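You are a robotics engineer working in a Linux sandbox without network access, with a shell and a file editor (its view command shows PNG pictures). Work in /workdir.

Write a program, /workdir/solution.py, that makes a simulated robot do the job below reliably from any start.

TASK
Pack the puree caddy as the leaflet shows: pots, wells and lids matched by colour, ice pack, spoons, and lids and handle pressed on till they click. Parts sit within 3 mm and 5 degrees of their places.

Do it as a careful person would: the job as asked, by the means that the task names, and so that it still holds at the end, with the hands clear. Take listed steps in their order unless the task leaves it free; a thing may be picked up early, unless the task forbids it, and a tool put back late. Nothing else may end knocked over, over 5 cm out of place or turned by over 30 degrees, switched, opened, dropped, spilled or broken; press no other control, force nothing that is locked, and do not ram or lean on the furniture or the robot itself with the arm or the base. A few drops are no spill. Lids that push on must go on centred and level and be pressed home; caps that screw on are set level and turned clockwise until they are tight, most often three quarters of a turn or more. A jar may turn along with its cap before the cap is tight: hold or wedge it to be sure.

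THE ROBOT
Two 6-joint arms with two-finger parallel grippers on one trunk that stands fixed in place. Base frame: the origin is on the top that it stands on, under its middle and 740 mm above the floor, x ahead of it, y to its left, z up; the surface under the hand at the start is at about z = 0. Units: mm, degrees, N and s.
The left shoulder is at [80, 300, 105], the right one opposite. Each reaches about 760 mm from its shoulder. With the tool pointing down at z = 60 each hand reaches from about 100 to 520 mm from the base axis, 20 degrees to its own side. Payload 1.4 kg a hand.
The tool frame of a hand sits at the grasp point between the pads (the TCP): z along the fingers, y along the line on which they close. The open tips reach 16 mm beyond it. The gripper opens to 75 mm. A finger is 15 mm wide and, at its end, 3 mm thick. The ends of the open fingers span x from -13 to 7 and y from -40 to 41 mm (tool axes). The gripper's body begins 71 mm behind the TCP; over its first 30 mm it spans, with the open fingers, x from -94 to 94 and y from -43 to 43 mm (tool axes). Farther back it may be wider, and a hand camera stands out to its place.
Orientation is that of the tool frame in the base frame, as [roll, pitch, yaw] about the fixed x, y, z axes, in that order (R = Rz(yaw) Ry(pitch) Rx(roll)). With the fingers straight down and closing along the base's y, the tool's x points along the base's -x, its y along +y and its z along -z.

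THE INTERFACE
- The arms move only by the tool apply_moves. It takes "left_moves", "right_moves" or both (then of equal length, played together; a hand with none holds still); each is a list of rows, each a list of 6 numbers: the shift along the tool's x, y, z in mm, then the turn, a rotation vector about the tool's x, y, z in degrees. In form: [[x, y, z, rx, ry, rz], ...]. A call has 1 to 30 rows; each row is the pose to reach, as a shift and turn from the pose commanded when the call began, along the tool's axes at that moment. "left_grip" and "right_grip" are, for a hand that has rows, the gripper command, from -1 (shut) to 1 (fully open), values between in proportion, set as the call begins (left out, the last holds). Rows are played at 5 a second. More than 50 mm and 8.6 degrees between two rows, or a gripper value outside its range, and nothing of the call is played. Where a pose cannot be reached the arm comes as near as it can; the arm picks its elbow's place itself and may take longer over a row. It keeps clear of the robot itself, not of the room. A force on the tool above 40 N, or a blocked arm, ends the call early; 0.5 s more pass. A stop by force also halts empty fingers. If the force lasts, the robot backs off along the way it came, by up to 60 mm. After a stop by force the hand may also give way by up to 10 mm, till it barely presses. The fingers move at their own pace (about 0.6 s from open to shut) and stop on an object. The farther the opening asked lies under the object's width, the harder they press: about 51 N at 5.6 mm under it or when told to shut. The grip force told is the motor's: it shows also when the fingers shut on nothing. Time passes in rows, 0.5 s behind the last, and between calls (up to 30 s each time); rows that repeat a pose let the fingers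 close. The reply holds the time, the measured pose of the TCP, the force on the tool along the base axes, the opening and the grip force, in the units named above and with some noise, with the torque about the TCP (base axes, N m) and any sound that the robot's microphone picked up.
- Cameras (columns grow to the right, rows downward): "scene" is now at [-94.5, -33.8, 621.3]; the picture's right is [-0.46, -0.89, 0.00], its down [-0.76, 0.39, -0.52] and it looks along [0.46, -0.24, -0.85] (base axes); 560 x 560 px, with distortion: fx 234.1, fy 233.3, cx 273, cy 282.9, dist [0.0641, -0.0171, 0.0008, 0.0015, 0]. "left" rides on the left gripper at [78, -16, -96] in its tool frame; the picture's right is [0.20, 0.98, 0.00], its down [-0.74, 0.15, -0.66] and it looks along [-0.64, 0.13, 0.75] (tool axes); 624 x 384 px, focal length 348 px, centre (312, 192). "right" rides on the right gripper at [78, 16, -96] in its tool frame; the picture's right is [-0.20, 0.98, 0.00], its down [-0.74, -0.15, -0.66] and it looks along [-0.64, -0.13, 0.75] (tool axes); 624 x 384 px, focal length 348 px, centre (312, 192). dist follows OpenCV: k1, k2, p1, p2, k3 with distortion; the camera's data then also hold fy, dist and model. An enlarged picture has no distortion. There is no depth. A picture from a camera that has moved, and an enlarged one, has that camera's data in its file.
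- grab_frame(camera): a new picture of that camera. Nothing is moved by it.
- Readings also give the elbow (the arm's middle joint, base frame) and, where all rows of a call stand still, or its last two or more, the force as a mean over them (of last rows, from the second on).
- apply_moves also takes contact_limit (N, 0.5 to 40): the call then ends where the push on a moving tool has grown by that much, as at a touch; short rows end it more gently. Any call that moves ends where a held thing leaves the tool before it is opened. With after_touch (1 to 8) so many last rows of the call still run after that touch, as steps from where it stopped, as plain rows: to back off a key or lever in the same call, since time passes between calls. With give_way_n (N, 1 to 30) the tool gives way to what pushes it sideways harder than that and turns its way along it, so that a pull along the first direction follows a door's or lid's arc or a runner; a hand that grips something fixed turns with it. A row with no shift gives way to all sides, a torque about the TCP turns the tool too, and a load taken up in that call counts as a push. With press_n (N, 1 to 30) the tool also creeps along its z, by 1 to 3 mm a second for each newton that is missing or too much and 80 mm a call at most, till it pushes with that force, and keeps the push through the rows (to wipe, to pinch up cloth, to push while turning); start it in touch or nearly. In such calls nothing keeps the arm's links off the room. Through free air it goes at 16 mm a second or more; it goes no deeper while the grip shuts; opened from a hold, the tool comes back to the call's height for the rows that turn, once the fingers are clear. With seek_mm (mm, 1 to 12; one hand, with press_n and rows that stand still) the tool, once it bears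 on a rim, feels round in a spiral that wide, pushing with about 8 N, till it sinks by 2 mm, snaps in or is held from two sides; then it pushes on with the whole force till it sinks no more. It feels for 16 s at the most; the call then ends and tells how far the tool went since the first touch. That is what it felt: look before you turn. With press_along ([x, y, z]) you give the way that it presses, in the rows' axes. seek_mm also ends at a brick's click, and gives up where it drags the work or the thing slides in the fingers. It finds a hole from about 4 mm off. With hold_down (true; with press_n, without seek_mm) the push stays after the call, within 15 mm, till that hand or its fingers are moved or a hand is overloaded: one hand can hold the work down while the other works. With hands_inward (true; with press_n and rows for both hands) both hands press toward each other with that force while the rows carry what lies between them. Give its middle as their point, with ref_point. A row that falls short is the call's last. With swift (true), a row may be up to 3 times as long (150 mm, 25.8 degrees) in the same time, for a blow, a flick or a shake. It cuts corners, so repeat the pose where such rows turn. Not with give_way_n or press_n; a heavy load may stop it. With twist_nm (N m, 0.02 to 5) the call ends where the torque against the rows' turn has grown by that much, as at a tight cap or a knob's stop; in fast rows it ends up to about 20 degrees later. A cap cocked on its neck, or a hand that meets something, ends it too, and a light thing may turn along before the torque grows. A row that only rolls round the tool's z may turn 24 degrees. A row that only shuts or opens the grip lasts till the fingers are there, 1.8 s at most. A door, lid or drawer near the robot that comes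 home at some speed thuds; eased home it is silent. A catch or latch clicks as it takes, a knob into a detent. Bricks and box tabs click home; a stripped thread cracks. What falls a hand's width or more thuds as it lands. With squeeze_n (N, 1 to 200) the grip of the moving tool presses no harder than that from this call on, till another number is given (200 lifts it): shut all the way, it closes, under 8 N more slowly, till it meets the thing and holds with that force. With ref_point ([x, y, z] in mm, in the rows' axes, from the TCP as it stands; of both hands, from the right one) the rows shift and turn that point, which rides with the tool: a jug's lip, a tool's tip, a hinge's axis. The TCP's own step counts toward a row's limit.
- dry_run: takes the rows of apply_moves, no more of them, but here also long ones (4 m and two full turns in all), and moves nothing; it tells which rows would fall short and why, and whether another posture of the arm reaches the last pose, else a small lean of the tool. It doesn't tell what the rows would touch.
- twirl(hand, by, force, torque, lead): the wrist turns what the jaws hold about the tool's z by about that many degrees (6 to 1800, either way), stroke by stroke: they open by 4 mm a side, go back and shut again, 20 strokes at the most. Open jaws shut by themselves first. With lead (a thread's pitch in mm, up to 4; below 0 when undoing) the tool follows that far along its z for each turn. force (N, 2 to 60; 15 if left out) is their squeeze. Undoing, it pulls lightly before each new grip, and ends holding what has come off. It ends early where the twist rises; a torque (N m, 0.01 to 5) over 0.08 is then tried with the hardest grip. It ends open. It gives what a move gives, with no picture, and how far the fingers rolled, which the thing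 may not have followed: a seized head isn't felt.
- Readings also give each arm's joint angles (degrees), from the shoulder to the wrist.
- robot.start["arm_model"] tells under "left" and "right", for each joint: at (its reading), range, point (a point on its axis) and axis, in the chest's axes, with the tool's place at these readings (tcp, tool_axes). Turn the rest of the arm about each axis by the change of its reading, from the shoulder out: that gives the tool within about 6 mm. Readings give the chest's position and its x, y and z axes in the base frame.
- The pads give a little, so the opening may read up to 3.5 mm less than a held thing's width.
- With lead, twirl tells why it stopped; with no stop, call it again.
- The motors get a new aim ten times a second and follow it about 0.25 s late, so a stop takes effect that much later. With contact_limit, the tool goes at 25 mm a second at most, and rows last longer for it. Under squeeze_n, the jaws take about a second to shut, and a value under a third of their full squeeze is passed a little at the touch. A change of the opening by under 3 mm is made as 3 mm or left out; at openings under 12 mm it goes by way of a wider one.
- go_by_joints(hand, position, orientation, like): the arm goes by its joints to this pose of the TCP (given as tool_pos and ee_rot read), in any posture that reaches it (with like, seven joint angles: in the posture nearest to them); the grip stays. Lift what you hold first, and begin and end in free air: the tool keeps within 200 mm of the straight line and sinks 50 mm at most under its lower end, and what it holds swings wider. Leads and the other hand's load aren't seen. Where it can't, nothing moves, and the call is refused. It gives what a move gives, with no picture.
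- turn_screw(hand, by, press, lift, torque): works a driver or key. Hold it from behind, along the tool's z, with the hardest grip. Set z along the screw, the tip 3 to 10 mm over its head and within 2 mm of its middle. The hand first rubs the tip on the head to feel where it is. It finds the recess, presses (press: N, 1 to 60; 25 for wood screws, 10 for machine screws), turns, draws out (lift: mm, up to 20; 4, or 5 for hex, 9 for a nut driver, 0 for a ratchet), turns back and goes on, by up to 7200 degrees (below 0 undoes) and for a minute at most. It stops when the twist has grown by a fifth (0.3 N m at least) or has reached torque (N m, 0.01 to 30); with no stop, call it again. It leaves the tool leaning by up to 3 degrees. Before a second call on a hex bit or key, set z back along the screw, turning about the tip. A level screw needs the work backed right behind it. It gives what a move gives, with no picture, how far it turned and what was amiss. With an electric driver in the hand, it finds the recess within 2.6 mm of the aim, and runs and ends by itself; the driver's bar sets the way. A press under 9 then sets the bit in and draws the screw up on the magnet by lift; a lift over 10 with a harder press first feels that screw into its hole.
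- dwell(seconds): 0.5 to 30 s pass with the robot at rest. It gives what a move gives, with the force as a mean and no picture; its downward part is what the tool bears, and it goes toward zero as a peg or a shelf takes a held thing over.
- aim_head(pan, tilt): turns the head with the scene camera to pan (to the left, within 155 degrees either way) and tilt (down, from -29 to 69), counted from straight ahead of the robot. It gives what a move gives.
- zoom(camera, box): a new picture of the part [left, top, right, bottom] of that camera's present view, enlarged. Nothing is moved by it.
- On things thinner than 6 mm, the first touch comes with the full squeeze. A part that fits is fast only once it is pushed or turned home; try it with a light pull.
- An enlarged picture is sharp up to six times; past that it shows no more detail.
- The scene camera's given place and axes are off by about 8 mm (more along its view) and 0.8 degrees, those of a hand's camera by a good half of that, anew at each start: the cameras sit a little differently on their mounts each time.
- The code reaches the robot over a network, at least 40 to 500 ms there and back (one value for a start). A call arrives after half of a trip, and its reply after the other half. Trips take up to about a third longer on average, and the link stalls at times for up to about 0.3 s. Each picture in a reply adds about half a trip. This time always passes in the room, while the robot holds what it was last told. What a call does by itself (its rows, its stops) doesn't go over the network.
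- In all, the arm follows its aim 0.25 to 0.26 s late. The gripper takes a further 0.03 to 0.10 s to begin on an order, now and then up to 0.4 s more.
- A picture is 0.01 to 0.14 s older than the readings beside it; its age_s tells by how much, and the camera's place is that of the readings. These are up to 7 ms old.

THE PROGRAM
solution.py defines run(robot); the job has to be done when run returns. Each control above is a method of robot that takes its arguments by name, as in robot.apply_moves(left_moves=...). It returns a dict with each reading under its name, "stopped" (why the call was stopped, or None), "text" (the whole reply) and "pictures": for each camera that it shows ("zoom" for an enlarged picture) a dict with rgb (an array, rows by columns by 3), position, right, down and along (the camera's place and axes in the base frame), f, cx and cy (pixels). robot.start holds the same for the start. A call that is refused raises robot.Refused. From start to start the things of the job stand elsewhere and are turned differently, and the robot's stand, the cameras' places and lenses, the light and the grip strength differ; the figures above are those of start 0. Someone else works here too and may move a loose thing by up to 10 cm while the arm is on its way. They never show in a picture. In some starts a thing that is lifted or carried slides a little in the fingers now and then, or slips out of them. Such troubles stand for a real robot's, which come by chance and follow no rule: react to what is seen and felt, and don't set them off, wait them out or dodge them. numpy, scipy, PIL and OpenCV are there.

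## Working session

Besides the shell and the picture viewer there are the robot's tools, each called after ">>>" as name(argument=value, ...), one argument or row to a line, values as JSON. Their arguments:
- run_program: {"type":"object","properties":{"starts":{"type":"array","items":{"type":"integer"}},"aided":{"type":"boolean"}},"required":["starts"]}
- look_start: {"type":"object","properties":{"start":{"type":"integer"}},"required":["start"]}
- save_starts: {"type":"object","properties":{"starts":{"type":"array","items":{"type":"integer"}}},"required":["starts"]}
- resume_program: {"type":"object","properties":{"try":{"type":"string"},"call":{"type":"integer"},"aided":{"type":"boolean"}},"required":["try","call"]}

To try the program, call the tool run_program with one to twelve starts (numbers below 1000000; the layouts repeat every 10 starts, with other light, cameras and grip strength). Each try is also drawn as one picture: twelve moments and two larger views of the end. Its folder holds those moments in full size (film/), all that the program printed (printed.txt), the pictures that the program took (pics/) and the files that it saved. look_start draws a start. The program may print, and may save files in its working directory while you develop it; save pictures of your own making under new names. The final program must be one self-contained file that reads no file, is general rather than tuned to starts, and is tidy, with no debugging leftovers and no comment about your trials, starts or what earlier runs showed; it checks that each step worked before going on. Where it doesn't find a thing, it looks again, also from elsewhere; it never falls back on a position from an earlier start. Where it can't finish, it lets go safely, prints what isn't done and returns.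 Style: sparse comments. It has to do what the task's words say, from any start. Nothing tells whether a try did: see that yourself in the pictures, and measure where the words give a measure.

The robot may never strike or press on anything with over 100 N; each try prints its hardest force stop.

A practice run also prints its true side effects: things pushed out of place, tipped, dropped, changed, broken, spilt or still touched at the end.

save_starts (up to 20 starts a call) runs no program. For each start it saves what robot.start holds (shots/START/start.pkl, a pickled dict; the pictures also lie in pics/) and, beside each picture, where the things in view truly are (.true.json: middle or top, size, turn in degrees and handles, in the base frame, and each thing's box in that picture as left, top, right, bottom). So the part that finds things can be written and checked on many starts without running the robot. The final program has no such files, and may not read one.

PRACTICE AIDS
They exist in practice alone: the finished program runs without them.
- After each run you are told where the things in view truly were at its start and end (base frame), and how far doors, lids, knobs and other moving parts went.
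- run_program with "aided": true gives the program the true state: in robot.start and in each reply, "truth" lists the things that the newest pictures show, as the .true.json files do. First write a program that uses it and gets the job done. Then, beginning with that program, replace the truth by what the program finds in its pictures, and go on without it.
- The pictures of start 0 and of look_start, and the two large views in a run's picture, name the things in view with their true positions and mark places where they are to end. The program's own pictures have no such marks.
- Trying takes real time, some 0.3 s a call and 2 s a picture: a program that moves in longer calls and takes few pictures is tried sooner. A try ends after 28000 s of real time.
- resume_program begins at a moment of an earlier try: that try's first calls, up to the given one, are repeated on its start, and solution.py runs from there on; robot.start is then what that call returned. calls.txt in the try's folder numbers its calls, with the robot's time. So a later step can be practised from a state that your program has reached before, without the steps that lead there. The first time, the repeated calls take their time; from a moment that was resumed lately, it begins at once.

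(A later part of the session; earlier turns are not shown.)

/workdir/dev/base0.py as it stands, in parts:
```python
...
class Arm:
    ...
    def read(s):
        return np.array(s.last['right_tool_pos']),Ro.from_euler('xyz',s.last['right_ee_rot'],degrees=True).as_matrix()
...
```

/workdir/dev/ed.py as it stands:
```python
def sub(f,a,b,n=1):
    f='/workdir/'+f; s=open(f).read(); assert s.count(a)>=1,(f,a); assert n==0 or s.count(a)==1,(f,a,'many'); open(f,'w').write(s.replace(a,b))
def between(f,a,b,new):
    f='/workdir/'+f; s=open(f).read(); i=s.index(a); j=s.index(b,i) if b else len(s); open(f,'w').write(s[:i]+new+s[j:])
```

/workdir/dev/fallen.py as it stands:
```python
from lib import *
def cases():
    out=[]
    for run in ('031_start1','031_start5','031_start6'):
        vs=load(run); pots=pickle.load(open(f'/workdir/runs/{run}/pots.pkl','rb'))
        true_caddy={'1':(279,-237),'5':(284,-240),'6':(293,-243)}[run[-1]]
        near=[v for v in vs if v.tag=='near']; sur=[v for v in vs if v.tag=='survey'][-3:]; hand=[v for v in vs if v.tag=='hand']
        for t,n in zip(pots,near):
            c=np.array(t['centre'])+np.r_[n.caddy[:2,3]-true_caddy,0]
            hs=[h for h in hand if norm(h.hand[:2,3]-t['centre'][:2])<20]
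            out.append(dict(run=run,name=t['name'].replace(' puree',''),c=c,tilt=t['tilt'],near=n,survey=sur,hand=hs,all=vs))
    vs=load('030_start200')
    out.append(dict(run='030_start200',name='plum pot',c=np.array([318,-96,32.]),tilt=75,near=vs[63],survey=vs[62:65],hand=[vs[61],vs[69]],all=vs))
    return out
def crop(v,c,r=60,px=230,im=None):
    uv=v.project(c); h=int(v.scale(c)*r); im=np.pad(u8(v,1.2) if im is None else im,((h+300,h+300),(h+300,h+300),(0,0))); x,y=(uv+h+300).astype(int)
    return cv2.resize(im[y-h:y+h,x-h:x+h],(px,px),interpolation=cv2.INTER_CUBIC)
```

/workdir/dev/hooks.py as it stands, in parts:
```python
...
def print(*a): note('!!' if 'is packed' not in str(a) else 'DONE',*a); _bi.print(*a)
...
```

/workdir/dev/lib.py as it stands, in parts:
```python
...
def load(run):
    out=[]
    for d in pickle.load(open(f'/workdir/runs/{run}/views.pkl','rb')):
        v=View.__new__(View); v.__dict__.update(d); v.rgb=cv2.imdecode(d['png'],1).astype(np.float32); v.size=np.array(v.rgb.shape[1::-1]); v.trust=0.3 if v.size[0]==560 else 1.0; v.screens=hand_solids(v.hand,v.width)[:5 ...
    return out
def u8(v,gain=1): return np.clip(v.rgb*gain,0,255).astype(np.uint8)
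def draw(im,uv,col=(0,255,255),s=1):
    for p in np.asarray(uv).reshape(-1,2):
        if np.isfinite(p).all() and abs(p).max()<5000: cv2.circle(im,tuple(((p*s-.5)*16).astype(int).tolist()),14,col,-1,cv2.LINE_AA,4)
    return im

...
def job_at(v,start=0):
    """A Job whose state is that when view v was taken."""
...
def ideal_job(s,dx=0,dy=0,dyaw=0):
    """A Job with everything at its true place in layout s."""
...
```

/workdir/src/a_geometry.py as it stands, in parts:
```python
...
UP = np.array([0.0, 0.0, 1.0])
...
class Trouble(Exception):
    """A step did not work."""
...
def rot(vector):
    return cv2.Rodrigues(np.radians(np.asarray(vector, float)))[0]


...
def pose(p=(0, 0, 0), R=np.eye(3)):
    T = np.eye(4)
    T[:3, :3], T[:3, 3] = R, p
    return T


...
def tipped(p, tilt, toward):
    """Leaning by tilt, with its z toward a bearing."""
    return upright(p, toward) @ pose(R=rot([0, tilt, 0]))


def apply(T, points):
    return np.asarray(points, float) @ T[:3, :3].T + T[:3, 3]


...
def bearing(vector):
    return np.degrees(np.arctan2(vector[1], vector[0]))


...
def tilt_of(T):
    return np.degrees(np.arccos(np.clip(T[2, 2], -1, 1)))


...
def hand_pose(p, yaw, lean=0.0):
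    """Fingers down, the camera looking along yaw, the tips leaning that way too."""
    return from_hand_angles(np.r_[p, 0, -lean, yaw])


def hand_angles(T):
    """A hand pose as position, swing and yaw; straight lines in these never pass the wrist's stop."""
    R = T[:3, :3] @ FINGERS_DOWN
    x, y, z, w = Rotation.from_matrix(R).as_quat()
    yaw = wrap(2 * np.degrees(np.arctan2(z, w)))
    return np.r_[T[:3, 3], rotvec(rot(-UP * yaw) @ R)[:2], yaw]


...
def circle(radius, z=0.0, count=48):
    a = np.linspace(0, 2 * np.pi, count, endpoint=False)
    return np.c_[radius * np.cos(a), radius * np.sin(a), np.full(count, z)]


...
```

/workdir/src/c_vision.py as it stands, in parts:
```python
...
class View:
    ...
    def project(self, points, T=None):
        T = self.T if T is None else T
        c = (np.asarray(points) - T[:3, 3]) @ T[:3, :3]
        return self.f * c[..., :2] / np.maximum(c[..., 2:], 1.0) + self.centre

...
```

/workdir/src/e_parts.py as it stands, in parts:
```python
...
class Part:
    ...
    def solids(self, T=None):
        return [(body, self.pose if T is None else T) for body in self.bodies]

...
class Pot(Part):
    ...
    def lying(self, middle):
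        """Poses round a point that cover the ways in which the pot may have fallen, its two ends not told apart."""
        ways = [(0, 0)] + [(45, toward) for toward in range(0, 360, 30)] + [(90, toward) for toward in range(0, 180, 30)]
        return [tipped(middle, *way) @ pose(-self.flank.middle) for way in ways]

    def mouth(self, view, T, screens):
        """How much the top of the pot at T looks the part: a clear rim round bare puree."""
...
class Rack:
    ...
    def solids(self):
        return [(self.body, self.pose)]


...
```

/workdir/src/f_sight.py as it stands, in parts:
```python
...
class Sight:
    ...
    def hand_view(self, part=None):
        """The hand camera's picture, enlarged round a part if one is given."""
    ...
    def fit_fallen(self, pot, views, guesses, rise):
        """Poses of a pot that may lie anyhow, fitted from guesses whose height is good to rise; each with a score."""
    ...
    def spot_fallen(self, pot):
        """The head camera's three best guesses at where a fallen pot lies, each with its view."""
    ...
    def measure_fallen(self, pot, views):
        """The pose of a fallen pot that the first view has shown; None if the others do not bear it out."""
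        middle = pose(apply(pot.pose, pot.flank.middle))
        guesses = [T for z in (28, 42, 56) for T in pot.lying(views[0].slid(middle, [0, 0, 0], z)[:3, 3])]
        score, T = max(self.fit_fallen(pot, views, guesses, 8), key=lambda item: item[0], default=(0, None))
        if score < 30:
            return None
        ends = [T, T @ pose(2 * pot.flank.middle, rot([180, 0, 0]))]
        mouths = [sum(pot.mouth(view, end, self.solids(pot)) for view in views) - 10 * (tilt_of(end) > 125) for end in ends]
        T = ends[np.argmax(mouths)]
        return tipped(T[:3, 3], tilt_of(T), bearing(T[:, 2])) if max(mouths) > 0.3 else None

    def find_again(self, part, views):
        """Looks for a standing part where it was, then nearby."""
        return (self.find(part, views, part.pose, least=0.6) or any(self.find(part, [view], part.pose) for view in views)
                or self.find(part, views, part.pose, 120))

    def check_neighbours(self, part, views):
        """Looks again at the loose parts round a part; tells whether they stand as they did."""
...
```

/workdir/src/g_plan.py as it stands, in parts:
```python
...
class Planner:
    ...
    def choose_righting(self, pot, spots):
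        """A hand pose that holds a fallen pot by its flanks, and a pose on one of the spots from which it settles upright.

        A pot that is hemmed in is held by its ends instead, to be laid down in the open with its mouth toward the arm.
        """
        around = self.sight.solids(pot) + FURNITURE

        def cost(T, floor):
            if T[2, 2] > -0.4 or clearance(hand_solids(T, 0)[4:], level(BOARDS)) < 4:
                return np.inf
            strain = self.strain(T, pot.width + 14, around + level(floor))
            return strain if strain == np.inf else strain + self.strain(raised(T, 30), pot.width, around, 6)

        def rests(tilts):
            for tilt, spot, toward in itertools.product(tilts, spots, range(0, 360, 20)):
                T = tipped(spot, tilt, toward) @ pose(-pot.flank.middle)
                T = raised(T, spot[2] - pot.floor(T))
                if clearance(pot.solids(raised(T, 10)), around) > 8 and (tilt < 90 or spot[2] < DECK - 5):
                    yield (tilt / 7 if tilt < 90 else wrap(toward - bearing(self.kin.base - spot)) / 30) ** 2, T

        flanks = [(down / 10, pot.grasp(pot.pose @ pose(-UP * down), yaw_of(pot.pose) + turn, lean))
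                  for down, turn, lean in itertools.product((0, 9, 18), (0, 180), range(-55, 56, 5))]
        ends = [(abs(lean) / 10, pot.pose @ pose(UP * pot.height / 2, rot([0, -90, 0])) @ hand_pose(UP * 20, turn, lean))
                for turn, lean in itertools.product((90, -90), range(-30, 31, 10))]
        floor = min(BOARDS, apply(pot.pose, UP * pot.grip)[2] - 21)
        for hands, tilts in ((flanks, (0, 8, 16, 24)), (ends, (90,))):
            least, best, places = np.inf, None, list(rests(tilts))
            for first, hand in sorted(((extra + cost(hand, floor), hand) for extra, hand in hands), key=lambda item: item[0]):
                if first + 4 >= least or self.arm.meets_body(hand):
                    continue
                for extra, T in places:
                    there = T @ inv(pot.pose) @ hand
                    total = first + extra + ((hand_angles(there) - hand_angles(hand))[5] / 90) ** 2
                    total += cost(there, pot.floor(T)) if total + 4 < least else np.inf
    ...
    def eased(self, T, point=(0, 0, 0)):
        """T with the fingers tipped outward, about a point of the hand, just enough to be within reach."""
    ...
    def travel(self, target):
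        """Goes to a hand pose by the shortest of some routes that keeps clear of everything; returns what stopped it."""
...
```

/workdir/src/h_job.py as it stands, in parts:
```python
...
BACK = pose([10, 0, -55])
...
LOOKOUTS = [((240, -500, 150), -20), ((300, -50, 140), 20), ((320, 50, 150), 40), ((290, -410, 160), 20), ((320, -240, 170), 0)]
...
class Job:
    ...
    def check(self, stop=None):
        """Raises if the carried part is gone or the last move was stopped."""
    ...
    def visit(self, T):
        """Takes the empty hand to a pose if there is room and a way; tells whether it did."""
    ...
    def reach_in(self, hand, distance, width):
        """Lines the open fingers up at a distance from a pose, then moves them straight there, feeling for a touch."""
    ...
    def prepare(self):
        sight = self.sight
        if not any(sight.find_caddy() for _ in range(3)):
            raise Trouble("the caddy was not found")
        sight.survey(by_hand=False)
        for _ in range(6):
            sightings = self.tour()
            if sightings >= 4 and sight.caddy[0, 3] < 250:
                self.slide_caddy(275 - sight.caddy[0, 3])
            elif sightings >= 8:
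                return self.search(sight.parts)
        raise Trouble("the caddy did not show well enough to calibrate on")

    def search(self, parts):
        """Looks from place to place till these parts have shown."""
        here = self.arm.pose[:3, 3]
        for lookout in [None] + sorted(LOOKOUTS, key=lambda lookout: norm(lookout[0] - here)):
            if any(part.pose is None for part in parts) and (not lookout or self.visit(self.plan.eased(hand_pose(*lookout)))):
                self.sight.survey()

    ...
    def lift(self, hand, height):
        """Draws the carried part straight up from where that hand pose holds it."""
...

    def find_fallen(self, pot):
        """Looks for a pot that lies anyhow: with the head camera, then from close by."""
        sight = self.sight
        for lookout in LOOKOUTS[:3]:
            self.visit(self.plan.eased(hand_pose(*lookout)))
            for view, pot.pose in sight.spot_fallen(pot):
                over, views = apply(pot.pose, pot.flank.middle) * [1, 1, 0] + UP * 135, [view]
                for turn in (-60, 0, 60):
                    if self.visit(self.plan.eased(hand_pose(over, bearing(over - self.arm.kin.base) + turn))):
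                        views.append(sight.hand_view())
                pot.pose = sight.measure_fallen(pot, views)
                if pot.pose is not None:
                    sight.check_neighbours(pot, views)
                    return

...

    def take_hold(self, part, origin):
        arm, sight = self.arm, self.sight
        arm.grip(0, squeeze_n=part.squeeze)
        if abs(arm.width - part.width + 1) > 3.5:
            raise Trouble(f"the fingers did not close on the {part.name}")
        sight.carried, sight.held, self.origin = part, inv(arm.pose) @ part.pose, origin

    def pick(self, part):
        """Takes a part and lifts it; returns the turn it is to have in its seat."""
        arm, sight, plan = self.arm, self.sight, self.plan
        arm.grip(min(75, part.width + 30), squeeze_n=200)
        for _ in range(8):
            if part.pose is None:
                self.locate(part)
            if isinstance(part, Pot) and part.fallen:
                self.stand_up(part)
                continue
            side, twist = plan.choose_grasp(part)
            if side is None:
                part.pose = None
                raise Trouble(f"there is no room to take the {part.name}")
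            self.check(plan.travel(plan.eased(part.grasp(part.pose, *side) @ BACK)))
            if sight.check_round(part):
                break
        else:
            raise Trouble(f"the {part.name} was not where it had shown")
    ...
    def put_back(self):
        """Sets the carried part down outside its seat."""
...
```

>>> run_program(
  starts=[5,6,0,2,8],
)

```text
start 5: the program ran to its end; ended at 652 s after 446 calls; force stops 0; side effects: none; picture: runs/035_start5/film.png
truly, at the start (base frame, mm): puree caddy middle [284.0, -240.0, 15.0], turned -93.0 degrees; carrot puree pot middle [329.0, 63.0, 39.0], turned -112.0 degrees; pea puree pot middle [249.0, -37.0, 39.0], turned -92.0 degrees; plum puree pot middle [333.0, -33.0, 39.0], turned -72.0 degrees; banana puree pot middle [244.0, 59.0, 39.0], turned -52.0 degrees; ice pack middle [431.0, 20.0, 35.0], turned -87.0 degrees; feeding spoon middle [397.0, -448.0, 71.0], turned -89.0 degrees; feeding spoon middle [398.0, -528.0, 71.0], turned -89.0 degrees; orange pot lid middle [244.0, -539.0, 15.0], turned -89.0 degrees; green pot lid middle [327.0, -442.0, 15.0], turned -89.0 degrees; purple pot lid middle [242.0, -443.0, 15.0], turned -89.0 degrees; yellow pot lid middle [329.0, -537.0, 15.0], turned -89.0 degrees; caddy handle middle [440.0, -487.0, 70.0], turned -89.0 degrees; right caddy parts board middle [328.0, -490.0, 17.0], turned -89.0 degrees; small laundry bin middle [305.0, -735.0, 38.0], turned -90.0 degrees; orange t-shirt middle [317.0, -742.0, 33.0], its own corners (two of the hem, then the upper outer ends) [[262.0, -773.0, 6.0], [273.0, -707.0, 6.0], [298.0, -658.0, 8.0], [345.0, -766.0, 5.0]], the middle of its top edge [317.0, -680.0, 31.0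], 21% lying open
truly, at the end (base frame, mm): puree caddy middle [284.0, -240.0, 15.0], turned -93.0 degrees; carrot puree pot middle [336.0, -201.0, 31.0], turned -93.0 degrees; pea puree pot middle [331.0, -283.0, 31.0], turned -93.0 degrees; plum puree pot middle [235.0, -196.0, 31.0], turned -92.0 degrees; banana puree pot middle [231.0, -280.0, 31.0], turned 85.0 degrees; ice pack middle [431.0, 20.0, 35.0], turned -87.0 degrees; feeding spoon middle [397.0, -448.0, 71.0], turned -89.0 degrees; feeding spoon middle [398.0, -528.0, 71.0], turned -89.0 degrees; orange pot lid middle [244.0, -539.0, 15.0], turned -89.0 degrees; green pot lid middle [327.0, -442.0, 15.0], turned -89.0 degrees; purple pot lid middle [242.0, -443.0, 15.0], turned -89.0 degrees; yellow pot lid middle [329.0, -537.0, 15.0], turned -89.0 degrees; caddy handle middle [440.0, -487.0, 70.0], turned -89.0 degrees; right caddy parts board middle [328.0, -490.0, 17.0], turned -89.0 degrees; left caddy parts board middle [331.0, 15.0, 7.0], turned -87.0 degrees; puree caddy leaflet middle [594.0, -135.0, 133.0], turned -90.0 degrees
Trying again: dropped for the test.
Trying again: dropped for the test.
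Trying again: dropped for the test.
Trying again: dropped for the test.

start 6: the program ran to its end; ended at 743 s after 571 calls; force stops 0; side effects: none; picture: runs/035_start6/film.png
truly, at the start (base frame, mm): puree caddy middle [293.0, -243.0, 15.0], turned -90.0 degrees; carrot puree pot middle [338.0, 72.0, 39.0], turned -119.0 degrees; pea puree pot middle [247.0, -18.0, 39.0], turned -99.0 degrees; plum puree pot middle [332.0, -24.0, 39.0], turned -79.0 degrees; banana puree pot middle [254.0, 78.0, 39.0], turned -59.0 degrees; ice pack middle [435.0, 17.0, 35.0], turned -94.0 degrees; feeding spoon middle [393.0, -440.0, 71.0], turned -89.0 degrees; feeding spoon middle [394.0, -520.0, 71.0], turned -89.0 degrees; orange pot lid middle [239.0, -529.0, 15.0], turned -89.0 degrees; green pot lid middle [323.0, -432.0, 15.0], turned -89.0 degrees; purple pot lid middle [238.0, -433.0, 15.0], turned -89.0 degrees; yellow pot lid middle [324.0, -528.0, 15.0], turned -89.0 degrees; caddy handle middle [435.0, -479.0, 70.0], turned -89.0 degrees; right caddy parts board middle [323.0, -480.0, 17.0], turned -89.0 degrees; small laundry bin middle [305.0, -735.0, 38.0], turned -90.0 degrees; orange t-shirt middle [317.0, -742.0, 33.0], its own corners (two of the hem, then the upper outer ends) [[262.0, -773.0, 6.0], [273.0, -707.0, 6.0], [298.0, -658.0, 8.0], [345.0, -766.0, 5.0]], the middle of its top edge [317.0, -680.0, 31.0], 21% lying open
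truly, at the end (base frame, mm): puree caddy middle [293.0, -243.0, 15.0], turned -90.0 degrees; carrot puree pot middle [341.0, -201.0, 31.0], turned -90.0 degrees; pea puree pot middle [342.0, -283.0, 31.0], turned -90.0 degrees; plum puree pot middle [243.0, -202.0, 31.0], turned -90.0 degrees; banana puree pot middle [242.0, -284.0, 31.0], turned -7.0 degrees; ice pack middle [435.0, 17.0, 35.0], turned -93.0 degrees; feeding spoon middle [393.0, -440.0, 71.0], turned -89.0 degrees; feeding spoon middle [394.0, -520.0, 71.0], turned -89.0 degrees; orange pot lid middle [239.0, -529.0, 15.0], turned -89.0 degrees; green pot lid middle [323.0, -432.0, 15.0], turned -89.0 degrees; purple pot lid middle [238.0, -433.0, 15.0], turned -89.0 degrees; yellow pot lid middle [324.0, -528.0, 15.0], turned -89.0 degrees; caddy handle middle [435.0, -479.0, 70.0], turned -89.0 degrees; right caddy parts board middle [323.0, -480.0, 17.0], turned -89.0 degrees; left caddy parts board middle [335.0, 24.0, 7.0], turned -94.0 degrees; puree caddy leaflet middle [598.0, -338.0, 133.0], turned -95.0 degrees
Trying again: dropped for the test.
Trying again: dropped for the test.
Trying again: dropped for the test.
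Trying again: dropped for the test.

start 0: the program ran to its end; ended at 665 s after 458 calls; force stops 0; side effects: none; picture: runs/035_start0/film.png
truly, at the start (base frame, mm): puree caddy middle [284.0, -241.0, 15.0], turned -91.0 degrees; carrot puree pot middle [318.0, 69.0, 39.0], turned -112.0 degrees; pea puree pot middle [238.0, -32.0, 39.0], turned -92.0 degrees; plum puree pot middle [323.0, -27.0, 39.0], turned -72.0 degrees; banana puree pot middle [233.0, 64.0, 39.0], turned -52.0 degrees; ice pack middle [420.0, 26.0, 35.0], turned -87.0 degrees; feeding spoon middle [395.0, -440.0, 71.0], turned -90.0 degrees; feeding spoon middle [395.0, -520.0, 71.0], turned -90.0 degrees; orange pot lid middle [240.0, -528.0, 15.0], turned -90.0 degrees; green pot lid middle [325.0, -432.0, 15.0], turned -90.0 degrees; purple pot lid middle [240.0, -432.0, 15.0], turned -90.0 degrees; yellow pot lid middle [325.0, -528.0, 15.0], turned -90.0 degrees; caddy handle middle [437.0, -480.0, 70.0], turned -90.0 degrees; right caddy parts board middle [325.0, -480.0, 17.0], turned -90.0 degrees; small laundry bin middle [305.0, -735.0, 38.0], turned -90.0 degrees; orange t-shirt middle [317.0, -742.0, 33.0], its own corners (two of the hem, then the upper outer ends) [[262.0, -773.0, 6.0], [273.0, -707.0, 6.0], [298.0, -658.0, 8.0], [345.0, -766.0, 5.0]], the middle of its top edge [317.0, -680.0, 31.0], 21% lying open
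truly, at the end (base frame, mm): puree caddy middle [284.0, -241.0, 15.0], turned -91.0 degrees; carrot puree pot middle [334.0, -201.0, 31.0], turned 8.0 degrees; pea puree pot middle [332.0, -284.0, 31.0], turned -92.0 degrees; plum puree pot middle [236.0, -199.0, 31.0], turned -92.0 degrees; banana puree pot middle [232.0, -282.0, 31.0], turned -92.0 degrees; ice pack middle [420.0, 26.0, 35.0], turned -87.0 degrees; feeding spoon middle [395.0, -440.0, 71.0], turned -90.0 degrees; feeding spoon middle [395.0, -520.0, 71.0], turned -90.0 degrees; orange pot lid middle [240.0, -528.0, 15.0], turned -90.0 degrees; green pot lid middle [325.0, -432.0, 15.0], turned -90.0 degrees; purple pot lid middle [240.0, -432.0, 15.0], turned -90.0 degrees; yellow pot lid middle [325.0, -528.0, 15.0], turned -90.0 degrees; caddy handle middle [437.0, -480.0, 70.0], turned -90.0 degrees; right caddy parts board middle [325.0, -480.0, 17.0], turned -90.0 degrees; left caddy parts board middle [321.0, 21.0, 7.0], turned -87.0 degrees; puree caddy leaflet middle [586.0, -312.0, 133.0], turned -90.0 degrees
Trying again: dropped for the test.
Trying again: dropped for the test.
Trying again: dropped for the test.
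Trying again: dropped for the test.

start 2: the program ran to its end; ended at 1075 s after 766 calls; force stops 0; side effects: none; picture: runs/035_start2/film.png
truly, at the start (base frame, mm): puree caddy middle [288.0, -231.0, 15.0], turned -93.0 degrees; carrot puree pot middle [324.0, 58.0, 39.0], turned -115.0 degrees; pea puree pot middle [239.0, -38.0, 39.0], turned -95.0 degrees; plum puree pot middle [324.0, -38.0, 39.0], turned -75.0 degrees; banana puree pot middle [239.0, 58.0, 39.0], turned -55.0 degrees; ice pack middle [424.0, 10.0, 35.0], turned -90.0 degrees; feeding spoon middle [399.0, -448.0, 71.0], turned -95.0 degrees; feeding spoon middle [392.0, -528.0, 71.0], turned -95.0 degrees; orange pot lid middle [237.0, -522.0, 15.0], turned -95.0 degrees; green pot lid middle [330.0, -434.0, 15.0], turned -95.0 degrees; purple pot lid middle [245.0, -427.0, 15.0], turned -95.0 degrees; yellow pot lid middle [321.0, -530.0, 15.0], turned -95.0 degrees; caddy handle middle [437.0, -492.0, 70.0], turned -95.0 degrees; right caddy parts board middle [326.0, -482.0, 17.0], turned -95.0 degrees; small laundry bin middle [305.0, -735.0, 38.0], turned -90.0 degrees; orange t-shirt middle [317.0, -742.0, 33.0], its own corners (two of the hem, then the upper outer ends) [[262.0, -773.0, 6.0], [273.0, -707.0, 6.0], [298.0, -658.0, 8.0], [345.0, -766.0, 5.0]], the middle of its top edge [317.0, -680.0, 31.0], 21% lying open
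truly, at the end (base frame, mm): puree caddy middle [288.0, -231.0, 15.0], turned -93.0 degrees; carrot puree pot middle [329.0, 59.0, 39.0], turned -21.0 degrees; pea puree pot middle [239.0, -38.0, 39.0], turned -95.0 degrees; plum puree pot middle [324.0, -38.0, 39.0], turned -75.0 degrees; banana puree pot middle [239.0, 58.0, 39.0], turned -55.0 degrees; ice pack middle [424.0, 10.0, 35.0], turned -90.0 degrees; feeding spoon middle [399.0, -448.0, 71.0], turned -95.0 degrees; feeding spoon middle [392.0, -528.0, 71.0], turned -95.0 degrees; orange pot lid middle [237.0, -522.0, 15.0], turned -95.0 degrees; green pot lid middle [330.0, -434.0, 15.0], turned -95.0 degrees; purple pot lid middle [245.0, -427.0, 15.0], turned -95.0 degrees; yellow pot lid middle [321.0, -530.0, 15.0], turned -95.0 degrees; caddy handle middle [437.0, -492.0, 70.0], turned -95.0 degrees; right caddy parts board middle [326.0, -482.0, 17.0], turned -95.0 degrees; small laundry bin middle [305.0, -735.0, 38.0], turned -90.0 degrees; orange t-shirt middle [317.0, -742.0, 33.0], its own corners (two of the hem, then the upper outer ends) [[262.0, -773.0, 6.0], [273.0, -707.0, 6.0], [298.0, -658.0, 8.0], [345.0, -766.0, 5.0]], the middle of its top edge [317.0, -680.0, 31.0], 21% lying open
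Trying again: dropped for the test.
Trying again: the carrot pot was not found.
Trying again: the carrot pot was not found.
Trying again: the carrot pot was not found.
Trying again: the carrot pot was not found.
Trying again: the carrot pot was not found.
Trying again: the carrot pot was not found.

start 8: the program ran to its end; ended at 576 s after 500 calls; force stops 0; side effects: none; picture: runs/035_start8/film.png
truly, at the start (base frame, mm): puree caddy middle [288.0, -237.0, 15.0], turned -95.0 degrees; carrot puree pot middle [331.0, 65.0, 39.0], turned -121.0 degrees; pea puree pot middle [237.0, -22.0, 39.0], turned -101.0 degrees; plum puree pot middle [321.0, -31.0, 39.0], turned -81.0 degrees; banana puree pot middle [246.0, 73.0, 39.0], turned -61.0 degrees; ice pack middle [426.0, 7.0, 35.0], turned -96.0 degrees; feeding spoon middle [395.0, -440.0, 71.0], turned -90.0 degrees; feeding spoon middle [395.0, -520.0, 71.0], turned -90.0 degrees; orange pot lid middle [240.0, -528.0, 15.0], turned -90.0 degrees; green pot lid middle [325.0, -432.0, 15.0], turned -90.0 degrees; purple pot lid middle [240.0, -432.0, 15.0], turned -90.0 degrees; yellow pot lid middle [325.0, -528.0, 15.0], turned -90.0 degrees; caddy handle middle [437.0, -480.0, 70.0], turned -90.0 degrees; right caddy parts board middle [325.0, -480.0, 17.0], turned -90.0 degrees; small laundry bin middle [305.0, -735.0, 38.0], turned -90.0 degrees; orange t-shirt middle [317.0, -742.0, 33.0], its own corners (two of the hem, then the upper outer ends) [[262.0, -773.0, 6.0], [273.0, -707.0, 6.0], [298.0, -658.0, 8.0], [345.0, -766.0, 5.0]], the middle of its top edge [317.0, -680.0, 31.0], 21% lying open
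truly, at the end (base frame, mm): puree caddy middle [288.0, -237.0, 15.0], turned -95.0 degrees; carrot puree pot middle [341.0, -200.0, 31.0], turned -96.0 degrees; pea puree pot middle [333.0, -284.0, 31.0], turned -95.0 degrees; plum puree pot middle [241.0, -192.0, 31.0], turned -97.0 degrees; banana puree pot middle [234.0, -275.0, 31.0], turned -10.0 degrees; ice pack middle [426.0, 7.0, 35.0], turned -96.0 degrees; orange pot lid middle [240.0, -528.0, 15.0], turned -90.0 degrees; green pot lid middle [325.0, -432.0, 15.0], turned -90.0 degrees; purple pot lid middle [240.0, -432.0, 15.0], turned -90.0 degrees; yellow pot lid middle [325.0, -528.0, 15.0], turned -90.0 degrees; caddy handle middle [437.0, -480.0, 70.0], turned -90.0 degrees; right caddy parts board middle [325.0, -480.0, 17.0], turned -90.0 degrees; left caddy parts board middle [326.0, 17.0, 7.0], turned -96.0 degrees; puree caddy leaflet middle [576.0, -329.0, 133.0], turned -88.0 degrees
Trying again: dropped for the test.
Trying again: dropped for the test.
Trying again: dropped for the test.
Trying again: dropped for the test.
```

```bash
cd /workdir; for s in 5 6 0 2 8; do echo "## $s"; grep -v "measure_held\|caddy_views\|survey\|  lower\|  inspect\| spot\|for the test\| == " runs/035_start$s/notes.txt | cut -c1-140 | head -40; done
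```

```text
## 5
  61 cal [275.6,-237.,30.] -92.58 16 [0.1,5.4]
  99 !! DROP [322.6,-127.3,109.5,-0.6,-24.1,-20.4]
 114 !! moved carrot pot [-0.1,0.2,-0.8,-7.]
 187 !! DROP [254.4,-83.6,107.6,0.4,-38.7,72.]
 203 !! moved pea pot [0.9,-0.8,-0.9,5.]
 282 !! DROP [270.,-122.4,107.6,0.7,-38.7,71.5]
 340 !! fallen 4 [283.1,-94.4,32.4,41.3,-85.2]
 340 !! righting [284.5,-111.8,47.9,0.,-40.,94.8] [321.1,65.9,13.1] 0.00 [319.6,68.4,59.1,-0.,1.3,-60.]
 448 !! body [220.9,-277.6,52.,0.,0.,17.4]
 473 !! DROP [225.6,-146.,107.7,-0.1,-48.8,-29.9]
 479 !! SHORT move [' row 5 (row 5: joint 6 at its end (1 is at the shoulder); short by 10.0 mm and 4.0 degrees)'] [197.1,-127.2,133.7,8.6,-
 535 !! fallen 4 [266.1,-90.5,35.6,70.4,130.8]
 535 !! righting [254.7,-77.4,47.5,-0.,35.,130.8] [321.1,65.9,13.1] 0.00 [315.7,65.9,56.4,-0.,-35.4,0.]
 650 DONE
## 6
  52 cal [297.6,-242.3,30.] -89.74 16 [15.1,2.4]
  88 !! DROP [344.2,-186.,109.1,-0.5,-24.,-26.3]
 134 !! fallen 4 [350.8,-202.7,38.9,58.,-66.2]
 134 !! righting [355.7,-213.9,53.4,0.,0.,-66.2] [342.,69.6,16.2] 8.00 [341.9,69.6,57.7,0.,-50.,20.]
 178 !! lower False [-0.3,0.9,-5.9,-0.,0.1,0.1] [-1.1,-1.5,-0.2]
 240 !! moved pea pot [27.6,12.6,-0.4,-2.]
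 264 !! DROP [334.3,-242.,108.7,-0.6,-38.9,-60.5]
 314 !! fallen 4 [346.5,-287.7,44.,53.5,-109.6]
 314 !! righting [342.3,-299.4,60.1,-0.,10.,-109.6] [345.,70.7,12.7] 0.00 [339.4,70.7,55.2,0.,-43.5,0.]
 448 !! DROP [260.5,-173.3,109.6,0.1,-0.3,2.6]
 523 !! DROP [252.5,-94.8,108.6,-0.1,-39.1,-44.2]
 528 !! SHORT move [' row 2 (row 2: joint 4 at its end (1 is at the shoulder); short by 5.0 mm and 0.0 degrees)'] [248.5,-87.5,121.4,0.5,-39
 571 !! fallen 4 [396.5,-33.6,39.2,89.8,104.]
 571 !! righting [396.,-31.7,59.2,0.2,-20.,13.9] [368.,70.7,37.7] 90.00 [343.,70.7,57.7,0.,-20.,90.]
 630 !! fallen 4 [344.5,73.3,37.8,88.3,-179.6]
 630 !! righting [321.4,73.1,41.1,-0.,-30.,0.4] [262.3,74.4,16.9] 8.00 [260.4,77.7,63.,0.,50.3,-60.]
 676 !! SHORT steer [] [258.7,77.5,64.7,0.3,51.6,-59.]
 742 DONE
## 0
  63 cal [278.8,-243.2,30.] -91.44 16 [-1.4,3.6]
 112 !! DROP [325.,-117.6,109.6,-0.4,0.2,24.6]
 172 !! fallen 4 [300.4,-102.1,33.9,60.6,84.7]
 172 !! righting [301.5,-91.,46.4,0.,-20.,84.7] [305.3,69.8,23.9] 24.00 [315.5,66.1,61.6,0.,-56.6,-20.]
 301 !! DROP [286.2,-185.5,106.9,0.5,24.2,112.6]
 363 !! fallen 4 [254.2,-165.4,54.3,90.,162.]
 363 !! righting [231.6,-158.1,55.2,-0.,-50.,-18.] [276.5,-331.2,30.] 0.00 [276.1,-332.,76.8,0.,40.,-120.]
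 479 !! moved ice pack [-1.8,-3.2,-0.1,4.7]
 501 !! DROP [296.1,-72.1,107.3,0.1,-0.2,9.5]
 593 !! DROP [229.5,-71.5,108.4,0.,-39.4,104.9]
 609 !! moved banana pot [-7.5,0.3,13.9,0.]
 663 DONE
## 2
  52 cal [278.9,-234.4,30.] -93.37 16 [1.3,-14.6]
  90 !! DROP [327.8,-157.6,109.,0.8,-48.5,87.5]
 143 !! fallen 4 [333.1,-186.8,47.1,49.4,82.3]
 143 !! righting [334.7,-174.8,64.4,-0.,15.,82.3] [319.6,53.5,13.4] 0.00 [314.3,53.5,56.8,0.,-34.4,0.]
 188 !! moved carrot pot None
 210 !! fallen 4 None
 225 !! fallen 4 None
 243 !! fallen 4 None
 258 !! fallen 4 None
 276 !! fallen 4 None
 291 !! fallen 4 None
 321 !! Trying again: the carrot pot was not found.
 370 !! fallen 4 None
 384 !! fallen 4 None
 402 !! fallen 4 None
 417 !! fallen 4 None
 435 !! fallen 4 None
 450 !! fallen 4 None
 479 !! Trying again: the carrot pot was not found.
 504 !! fallen 4 None
 519 !! fallen 4 None
 536 !! fallen 4 None
 551 !! fallen 4 None
 569 !! fallen 4 None
 584 !! fallen 4 None
 614 !! Trying again: the carrot pot was not found.
 663 !! fallen 4 None
 678 !! fallen 4 None
 696 !! fallen 4 None
 711 !! fallen 4 None
 729 !! fallen 4 None
 744 !! fallen 4 None
 774 !! Trying again: the carrot pot was not found.
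 800 !! fallen 4 None
 814 !! fallen 4 None
 833 !! fallen 4 None
 848 !! fallen 4 None
 866 !! fallen 4 None
 881 !! fallen 4 None
 911 !! Trying again: the carrot pot was not found.
## 8
  48 cal [306.7,-238.1,30.] -94.72 16 [7.2,-6.3]
  79 !! DROP [357.3,-193.7,108.4,0.7,-49.,68.3]
 128 !! fallen 4 [359.8,-199.5,41.7,75.5,-7.7]
 128 !! righting [374.5,-201.5,51.4,-0.,5.,-7.7] [343.3,62.2,20.6] 16.00 [348.5,64.1,60.4,-0.,-54.5,20.]
 168 !! lower False [0.2,0.9,-5.5,-0.1,0.,0.3] [-0.6,-1.,0.8]
 178 !! moved carrot pot [3.6,4.1,-0.,0.]
 233 !! DROP [275.3,-70.8,106.9,0.,-0.,12.3]
 304 !! DROP [297.8,-110.2,107.7,-0.5,-24.1,-8.7]
 346 !! fallen 4 [353.9,-69.2,39.,84.7,84.9]
 346 !! righting [355.3,-53.9,45.8,0.,5.,84.9] [342.1,58.4,23.8] 24.00 [350.4,65.3,61.6,-0.,-55.7,40.]
 453 !! DROP [260.7,-85.7,108.2,-0.1,-0.2,89.7]
 494 !! fallen 4 [257.8,-87.6,31.8,35.1,-95.5]
 494 !! righting [256.4,-102.4,50.2,-0.,-20.,84.5] [349.3,64.4,13.7] 0.00 [350.8,63.8,60.3,-0.,15.1,160.]
 575 DONE
```

```bash
cd /workdir/dev && cat > t2.py <<'EOF'
from fallen import *
vs=load('035_start2')
sel=[v for v in vs if v.tag=='find_fallen' and v.t<145]
sc=[v for v in vs if v.tag=='spot_fallen' and v.t<145][4]
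T=tipped([333.1,-186.8,47.1],49.4,82.3)
j=job_at(sel[-1],2); pot=j.P['carrot pot']; T=T@pose(-pot.flank.middle)
row=[crop(v,np.array([333,-190,45.]),60,300) for v in [sc]+sel]
row2=[crop(v,np.array([333,-190,45.]),60,300,draw(draw(u8(v,1.2),v.project(apply(T,circle(25,50))),(255,0,255)),v.project(apply(T,circle(25,0))))) for v in [sc]+sel]
late=[v for v in vs if v.tag=='check_round' and 185<v.t<190]
row3=[crop(v,np.array([320,55,40.]),60,300) for v in late+late]
cv2.imwrite('/tmp/a.png',np.vstack([np.hstack(r) for r in (row,row2,row3)])[...,::-1])
EOF
python3 t2.py
```

```text
(no output)
```

View /tmp/a.png

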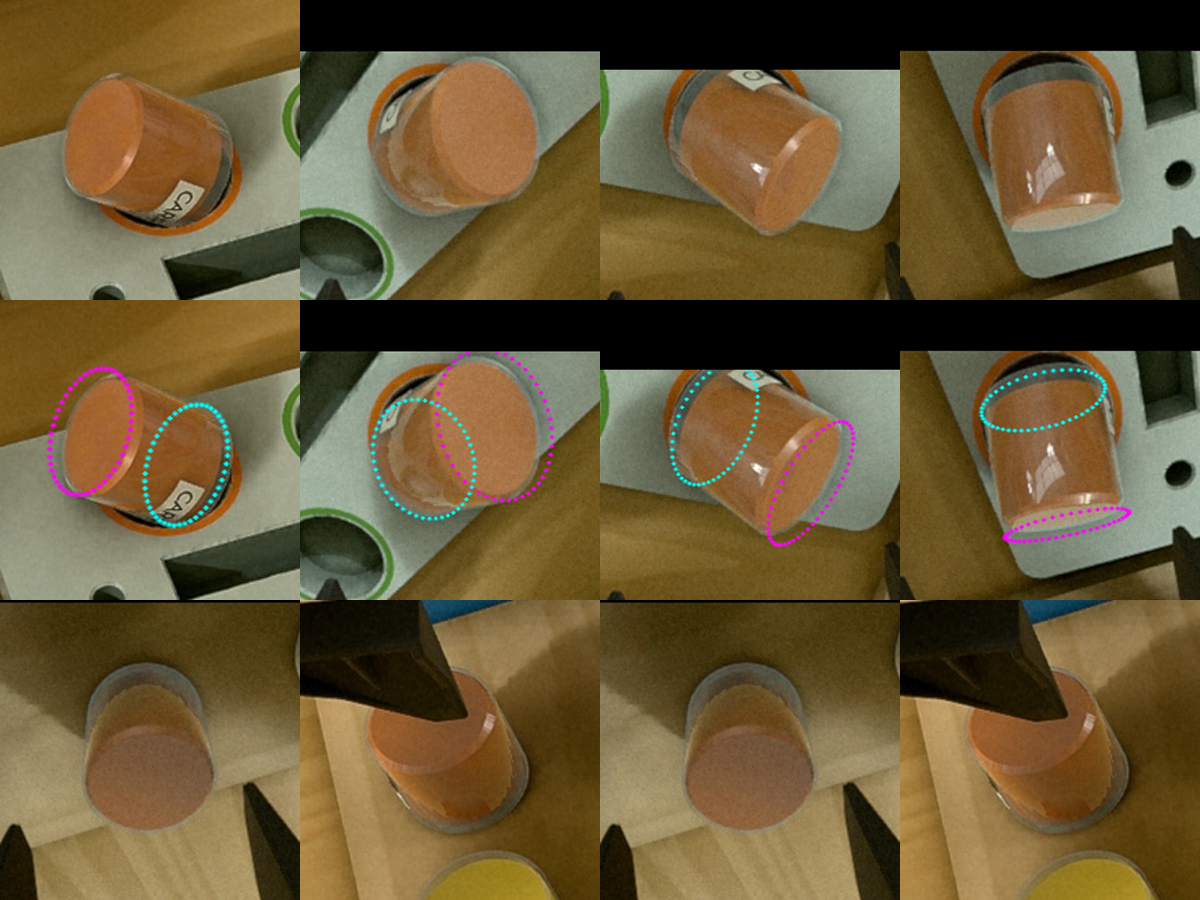

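```bash
cd /workdir/dev && cat > t2.py <<'EOF'
from fallen import *
import re,os
out=[]
for d in sorted(glob.glob('/workdir/runs/03[2-5]_*')):
    run=os.path.basename(d); L=open(d+'/notes.txt').read().split('\n'); vs=None; last=None
    for l in L:
        m=re.match(r'\s*(\d+) !! fallen \d \[(.*)\]',l)
        if not m: continue
        t=int(m[1]); x=np.array(eval(m[2]))
        if last is not None and norm(x[:2]-last[:2])<3: continue
        last=x; vs=vs or load(run)
        hand=[v for v in vs if v.tag=='find_fallen' and t-17<v.t<t+1][-3:]
        sc=[v for v in vs if v.tag=='spot_fallen' and v.t<t][-6:]; sc=min(sc,key=lambda v:norm(v.project(x[:3])-280))
        j=job_at(hand[-1],int(run[-1])); sc.screens=job_at(sc,int(run[-1])).arm.solids(); pot=j.P[hand[-1].part]
        T=tipped(x[:3],x[3],x[4])@pose(-pot.flank.middle)
        ends=[T,T@pose(2*pot.flank.middle,rot([180,0,0]))]
        print(run,pot.name,x[3].round(),[np.round([pot.mouth(v,e,j.sight.solids(pot)) for v in [sc]+hand],2).tolist() for e in ends],[round(sum(pot.mouth(v,e,j.sight.solids(pot)) for v in [sc]+hand),2).item() for e in ends])
        out.append((run,t,x))
# the inverted one, standing on the board
vs=load('035_start2'); hand=[v for v in vs if v.tag=='find_fallen' and 192<v.t<211][-3:]
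sc=[v for v in vs if v.tag=='spot_fallen' and v.t<211][-6:]; x=np.array([320,55,40]); sc=min(sc,key=lambda v:norm(v.project(x)-280))
j=job_at(hand[-1],2); pot=j.P['carrot pot']
s,T=max(j.sight.fit_fallen(pot,[sc]+hand,pot.lying(x),8),key=lambda i:i[0]); print(s,tilt_of(T),apply(T,pot.flank.middle))
ends=[T,T@pose(2*pot.flank.middle,rot([180,0,0]))]; print([np.round([pot.mouth(v,e,j.sight.solids(pot)) for v in [sc]+hand],2).tolist() for e in ends])
EOF
python3 t2.py
```

```text
032_start1 carrot pot 33.0 [[0.76, 0.4, 0.64, 0.51], [0.32, 0.06, 0.46, 0.04]] [2.31, 0.88]
032_start4 carrot pot 59.0 [[0.94, 1.01, 0.53, 0.46], [-0.07, -0.04, -0.08, 0.0]] [2.93, -0.19]
032_start6 carrot pot 32.0 [[0.79, 0.46, 0.68, 0.68], [0.3, -0.02, 0.44, 0.07]] [2.62, 0.79]
033_start1 carrot pot 40.0 [[0.75, 0.62, 0.57, 0.35], [0.16, 0.03, 0.26, 0.31]] [2.3, 0.75]
033_start1 pea pot 90.0 [[0.5, 0.22, 0.4, 0.44], [-0.02, -0.01, 0.58, 0.08]] [1.56, 0.62]
033_start4 carrot pot 23.0 [[0.81, 0.53, 0.76, 0.54], [0.06, 0.36, 0.03, -0.03]] [2.64, 0.42]
033_start4 pea pot 36.0 [[0.16, 0.21, 0.46, 0.49], [-0.05, -0.07, 0.2, 0.19]] [1.31, 0.28]
033_start4 plum pot 64.0 [[0.23, 0.05, 0.51, 0.63], [-0.04, -0.02, 0.04, 0.25]] [1.43, 0.24]
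033_start4 banana pot 90.0 [[0.74, 0.36, 0.16, 0.37], [-0.03, -0.07, 0.03, 0.03]] [1.63, -0.04]
033_start4 banana pot 1.0 [[0.54, 0.64, 0.52, 0.58], [0.39, -0.09, -0.0, 0.26]] [2.27, 0.56]
033_start5 carrot pot 65.0 [[0.87, 0.97, 0.87, 0.39], [0.25, 0.23, 0.01, -0.09]] [3.1, 0.39]
033_start6 carrot pot 45.0 [[0.62, 0.5, 0.78, 0.64], [0.37, -0.0, 0.21, 0.07]] [2.54, 0.65]
034_start0 carrot pot 68.0 [[0.64, 0.82, 0.69, 0.49], [-0.22, -0.07, -0.15, -0.27]] [2.64, -0.71]
034_start0 pea pot 90.0 [[0.6, 0.04, 0.48, 0.28], [-0.01, -0.01, -0.1, 0.02]] [1.4, -0.1]
034_start2 carrot pot 48.0 [[0.68, 0.5, 0.8, 0.22], [0.25, 0.11, 0.15, 0.14]] [2.2, 0.65]
034_start2 pea pot 91.0 [[0.28, 0.2, 0.17, 0.23], [0.09, 0.03, 0.11, -0.01]] [0.88, 0.21]
034_start5 carrot pot 93.0 [[0.46, 0.36, 0.35, 0.14], [0.16, 0.01, 0.09, 0.05]] [1.32, 0.31]
034_start6 carrot pot 52.0 [[0.3, 0.19, 0.39, 0.6], [-0.12, -0.73, -0.43, -0.1]] [1.48, -1.38]
034_start6 pea pot 57.0 [[0.19, 0.07, 0.26, 0.52], [-0.28, -0.62, -0.2, 0.01]] [1.04, -1.08]
035_start0 carrot pot 61.0 [[0.61, 0.81, 0.24, 0.66], [-0.16, -0.06, -0.15, -0.21]] [2.31, -0.58]
035_start0 pea pot 90.0 [[0.63, 0.39, 0.04, 0.17], [0.12, 0.22, 0.13, -0.07]] [1.24, 0.39]
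035_start2 carrot pot 49.0 [[0.11, 0.13, 0.04, 0.01], [0.35, -0.01, 0.26, 0.82]] [0.3, 1.41]
035_start5 plum pot 41.0 [[0.27, 0.25, 0.26, 0.3], [-0.04, 0.03, 0.13, 0.05]] [1.09, 0.18]
035_start5 banana pot 70.0 [[0.65, 0.56, 0.24, 0.17], [-0.02, -0.02, 0.02, -0.19]] [1.62, -0.22]
035_start6 carrot pot 58.0 [[-0.09, -0.11, -0.11, 0.67], [-0.39, -0.73, -0.4, -0.05]] [0.35, -1.58]
035_start6 pea pot 54.0 [[0.23, 0.14, 0.45, 0.42], [-0.38, -0.5, -0.19, -0.03]] [1.25, -1.1]
035_start6 banana pot 90.0 [[0.33, 0.24, 0.21, 0.14], [-0.04, 0.17, -0.05, -0.03]] [0.92, 0.05]
035_start6 banana pot 88.0 [[0.65, 0.46, 0.1, 0.12], [0.04, -0.0, 0.0, -0.04]] [1.32, 0.0]
035_start8 carrot pot 76.0 [[0.16, 0.41, 0.28, 0.05], [-0.73, -0.52, -0.01, -0.46]] [0.9, -1.73]
035_start8 plum pot 85.0 [[0.49, 0.39, 0.41, 0.34], [0.06, -0.19, 0.46, 0.45]] [1.63, 0.78]
035_start8 banana pot 35.0 [[0.24, 0.16, 0.25, 0.29], [-0.01, 0.02, 0.01, -0.01]] [0.95, 0.01]
323.8667385777723 0.24341054137841786 [321.6   55.55  39.44]
[[0.06, 0.09, 0.06, 0.03], [0.34, -0.03, 0.0, 0.0]]
```

```bash
cd /workdir/dev && cat > /tmp/e7.py <<'EOF'
from ed import *
sub('src/f_sight.py'," - 10 * (tilt_of(end) > 125) for end in ends]"," for end in ends]")
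sub('src/f_sight.py',"if max(mouths) > 0.3 else None","if max(mouths) > 0.25 else None")
sub('src/g_plan.py',"((flanks, (0, 8, 16, 24)), (ends, (90,)))","((flanks, (0, 8, 16, 24)), (flanks + ends, (90,)))")
sub('src/g_plan.py',"itertools.product((0, 9, 18), (0, 180)","itertools.product((0, 9, 18, 27), (0, 180)")
sub('src/g_plan.py','''        A pot that is hemmed in is held by its ends instead, to be laid down in the open with its mouth toward the arm.
''','''        Failing that, it is laid down in the open with its mouth toward the arm, held by its ends if need be.
''')
between('src/h_job.py','    def find_fallen(self, pot):','    def take_hold','''    def look_round(self, pot, turns):
        """The hand camera's views of a pot from several sides."""
        over = apply(pot.pose, pot.flank.middle) * [1, 1, 0] + UP * 135
        hands = [self.plan.eased(hand_pose(over, bearing(over - self.arm.kin.base) + turn)) for turn in turns]
        return [self.sight.hand_view() for hand in hands if self.visit(hand)]

    def find_fallen(self, pot):
        """Looks for a pot that lies anyhow: with the head camera, then from close by."""
        sight, pot.votes = self.sight, 0
        for lookout in LOOKOUTS[:3]:
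            self.visit(self.plan.eased(hand_pose(*lookout)))
            for view, pot.pose in sight.spot_fallen(pot):
                views = [view] + self.look_round(pot, (-60, 0, 60))
                pot.pose = sight.measure_fallen(pot, views)
                if pot.pose is not None:
                    sight.check_neighbours(pot, views)
                    return

    def stand_up(self, pot):
        """Sets a fallen pot on its foot or, for want of room, first lays it elsewhere."""
        arm, sight, plan = self.arm, self.sight, self.plan
        try:
            hand, rest = plan.choose_righting(pot, self.spots + list(apply(sight.caddy, [[-88, 0, 0], [88, 0, 0]])))
            self.check(plan.travel(plan.eased(hand @ BACK)))
            self.reach_in(hand, 35, pot.width + 14)
            self.take_hold(pot, rest)
        except Trouble:
            pot.pose = None
            raise
        self.lift(arm.pose, 30)
        self.put_back()

    def locate(self, part):
        """Finds a part that was lost. A pot may have fallen over; every other time, that is looked for first."""
        part.losses += 1
        if part.losses % 2:
            self.search([part])
        if part.pose is None and isinstance(part, Pot):
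            self.find_fallen(part)
        self.search([part])
        if part.pose is None:
            raise Trouble(f"the {part.name} was not found")

    def recover(self, pot):
        """Finds a pot that was lost, stands it up if it lies, and looks for its label from all sides."""
        for _ in range(4):
            if pot.pose is None:
                self.locate(pot)
            if pot.fallen:
                self.stand_up(pot)
            elif self.sight.find_again(pot, self.look_round(pot, (-105, 105, 0))):
                return
            else:
                pot.pose = None
        raise Trouble(f"the {pot.name} would not stand")

''')
sub('src/h_job.py','''        for _ in range(8):
            if part.pose is None:
                self.locate(part)
            if isinstance(part, Pot) and part.fallen:
                self.stand_up(part)
                continue
''','''        for _ in range(6):
            if part.pose is None:
                (self.recover if isinstance(part, Pot) else self.locate)(part)
''')
EOF
PYTHONPATH=. python3 /tmp/e7.py; python3 t.py | head -9; python3 - <<'EOF'
import sys; sys.path.insert(0,'/workdir/dev')
from lib import *
j=ideal_job(2); j.arm.meets_body=lambda T:False; pot=j.P['carrot pot']
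print(j.arm.kin.low,j.arm.kin.high)
for mid,tilt,tow in (([340,-186,47],131,-98),([324,58,39],180,0),([280,-100,25],178,70)):
    pot.pose=tipped(mid,tilt,tow)@pose(-pot.flank.middle)
    h,T=j.plan.choose_righting(pot,[np.array([324,58,14.])]+list(apply(j.sight.caddy, [[-88, 0, 0], [88, 0, 0]])))
    print(hand_angles(h),T[:3,3],tilt_of(T).round(),hand_angles(T@inv(pot.pose)@h))
EOF
```

```text
033_start5 [323.25 -80.65  44.53   0.    -5.   -38.  ] [ 281.2  -151.72   33.48] 8.0 [ 279.4  -148.59   79.52    0.     52.    -60.  ] 0.3
033_start1 [ 292.25 -169.25   74.4    -0.     -0.    -22.  ] [275.22 -27.62  39.  ] 90.0 [256.07 -43.69  59.     0.    -0.   -50.  ] 0.5
    then [239.48 -57.61  40.41  -0.   -45.    40.  ] [257.6 -42.4  14. ] 0.0 [256.27 -41.92  60.66  -0.    45.   160.  ]
033_start6 [ 376.24 -104.62   51.98    0.    -15.    -72.  ] [339.99  70.91  16.98] 8.0 [339.92  70.88  58.29  -0.   -52.    20.  ] 0.5
034_start5 [370.23 -52.17  60.37   3.02  -9.99 142.74] [330.9   86.42  38.8 ] 90.0 [318.4   64.77  58.8   -0.   -10.   -30.  ] 0.4
    then [316.98  62.32  42.06  -0.   -25.    60.  ] [ 281.15 -158.13   40.17] 24.0 [ 279.7  -149.92   66.92    0.     41.    -80.  ]
034_start2 [ 279.46 -200.81   72.68    0.6     0.     -1.  ] [336.62  68.78  38.4 ] 90.0 [317.47  52.71  58.4    0.     0.   -50.  ] 0.4
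    then [314.92  50.58  40.78  -0.   -35.    40.  ] [228.04 -38.83  20.89] 16.0 [233.23 -40.72  48.77  -0.    39.   160.  ]
034_start0 [ 234.27 -129.27   55.52    0.    -50.    -20.  ] [ 276.56 -331.39   30.  ] 0.0 [ 276.1  -332.18   76.76    0.     40.   -120.  ] 1.9
[-148.  -88.    2.  -88.    2. -118.] [173. 118. 175.  88. 178. 118.]
[ 340.16 -184.88   54.32    0.    -45.     82.  ] [327.99  80.65  39.  ] 90.0 [324.98  63.57  43.78   0.    -4.    80.  ]Traceback (most recent call last):
  File "<stdin>", line 7, in <module>
  File "<string>", line 1151, in choose_righting
lib.Trouble: there is no room to stand the carrot pot up
```

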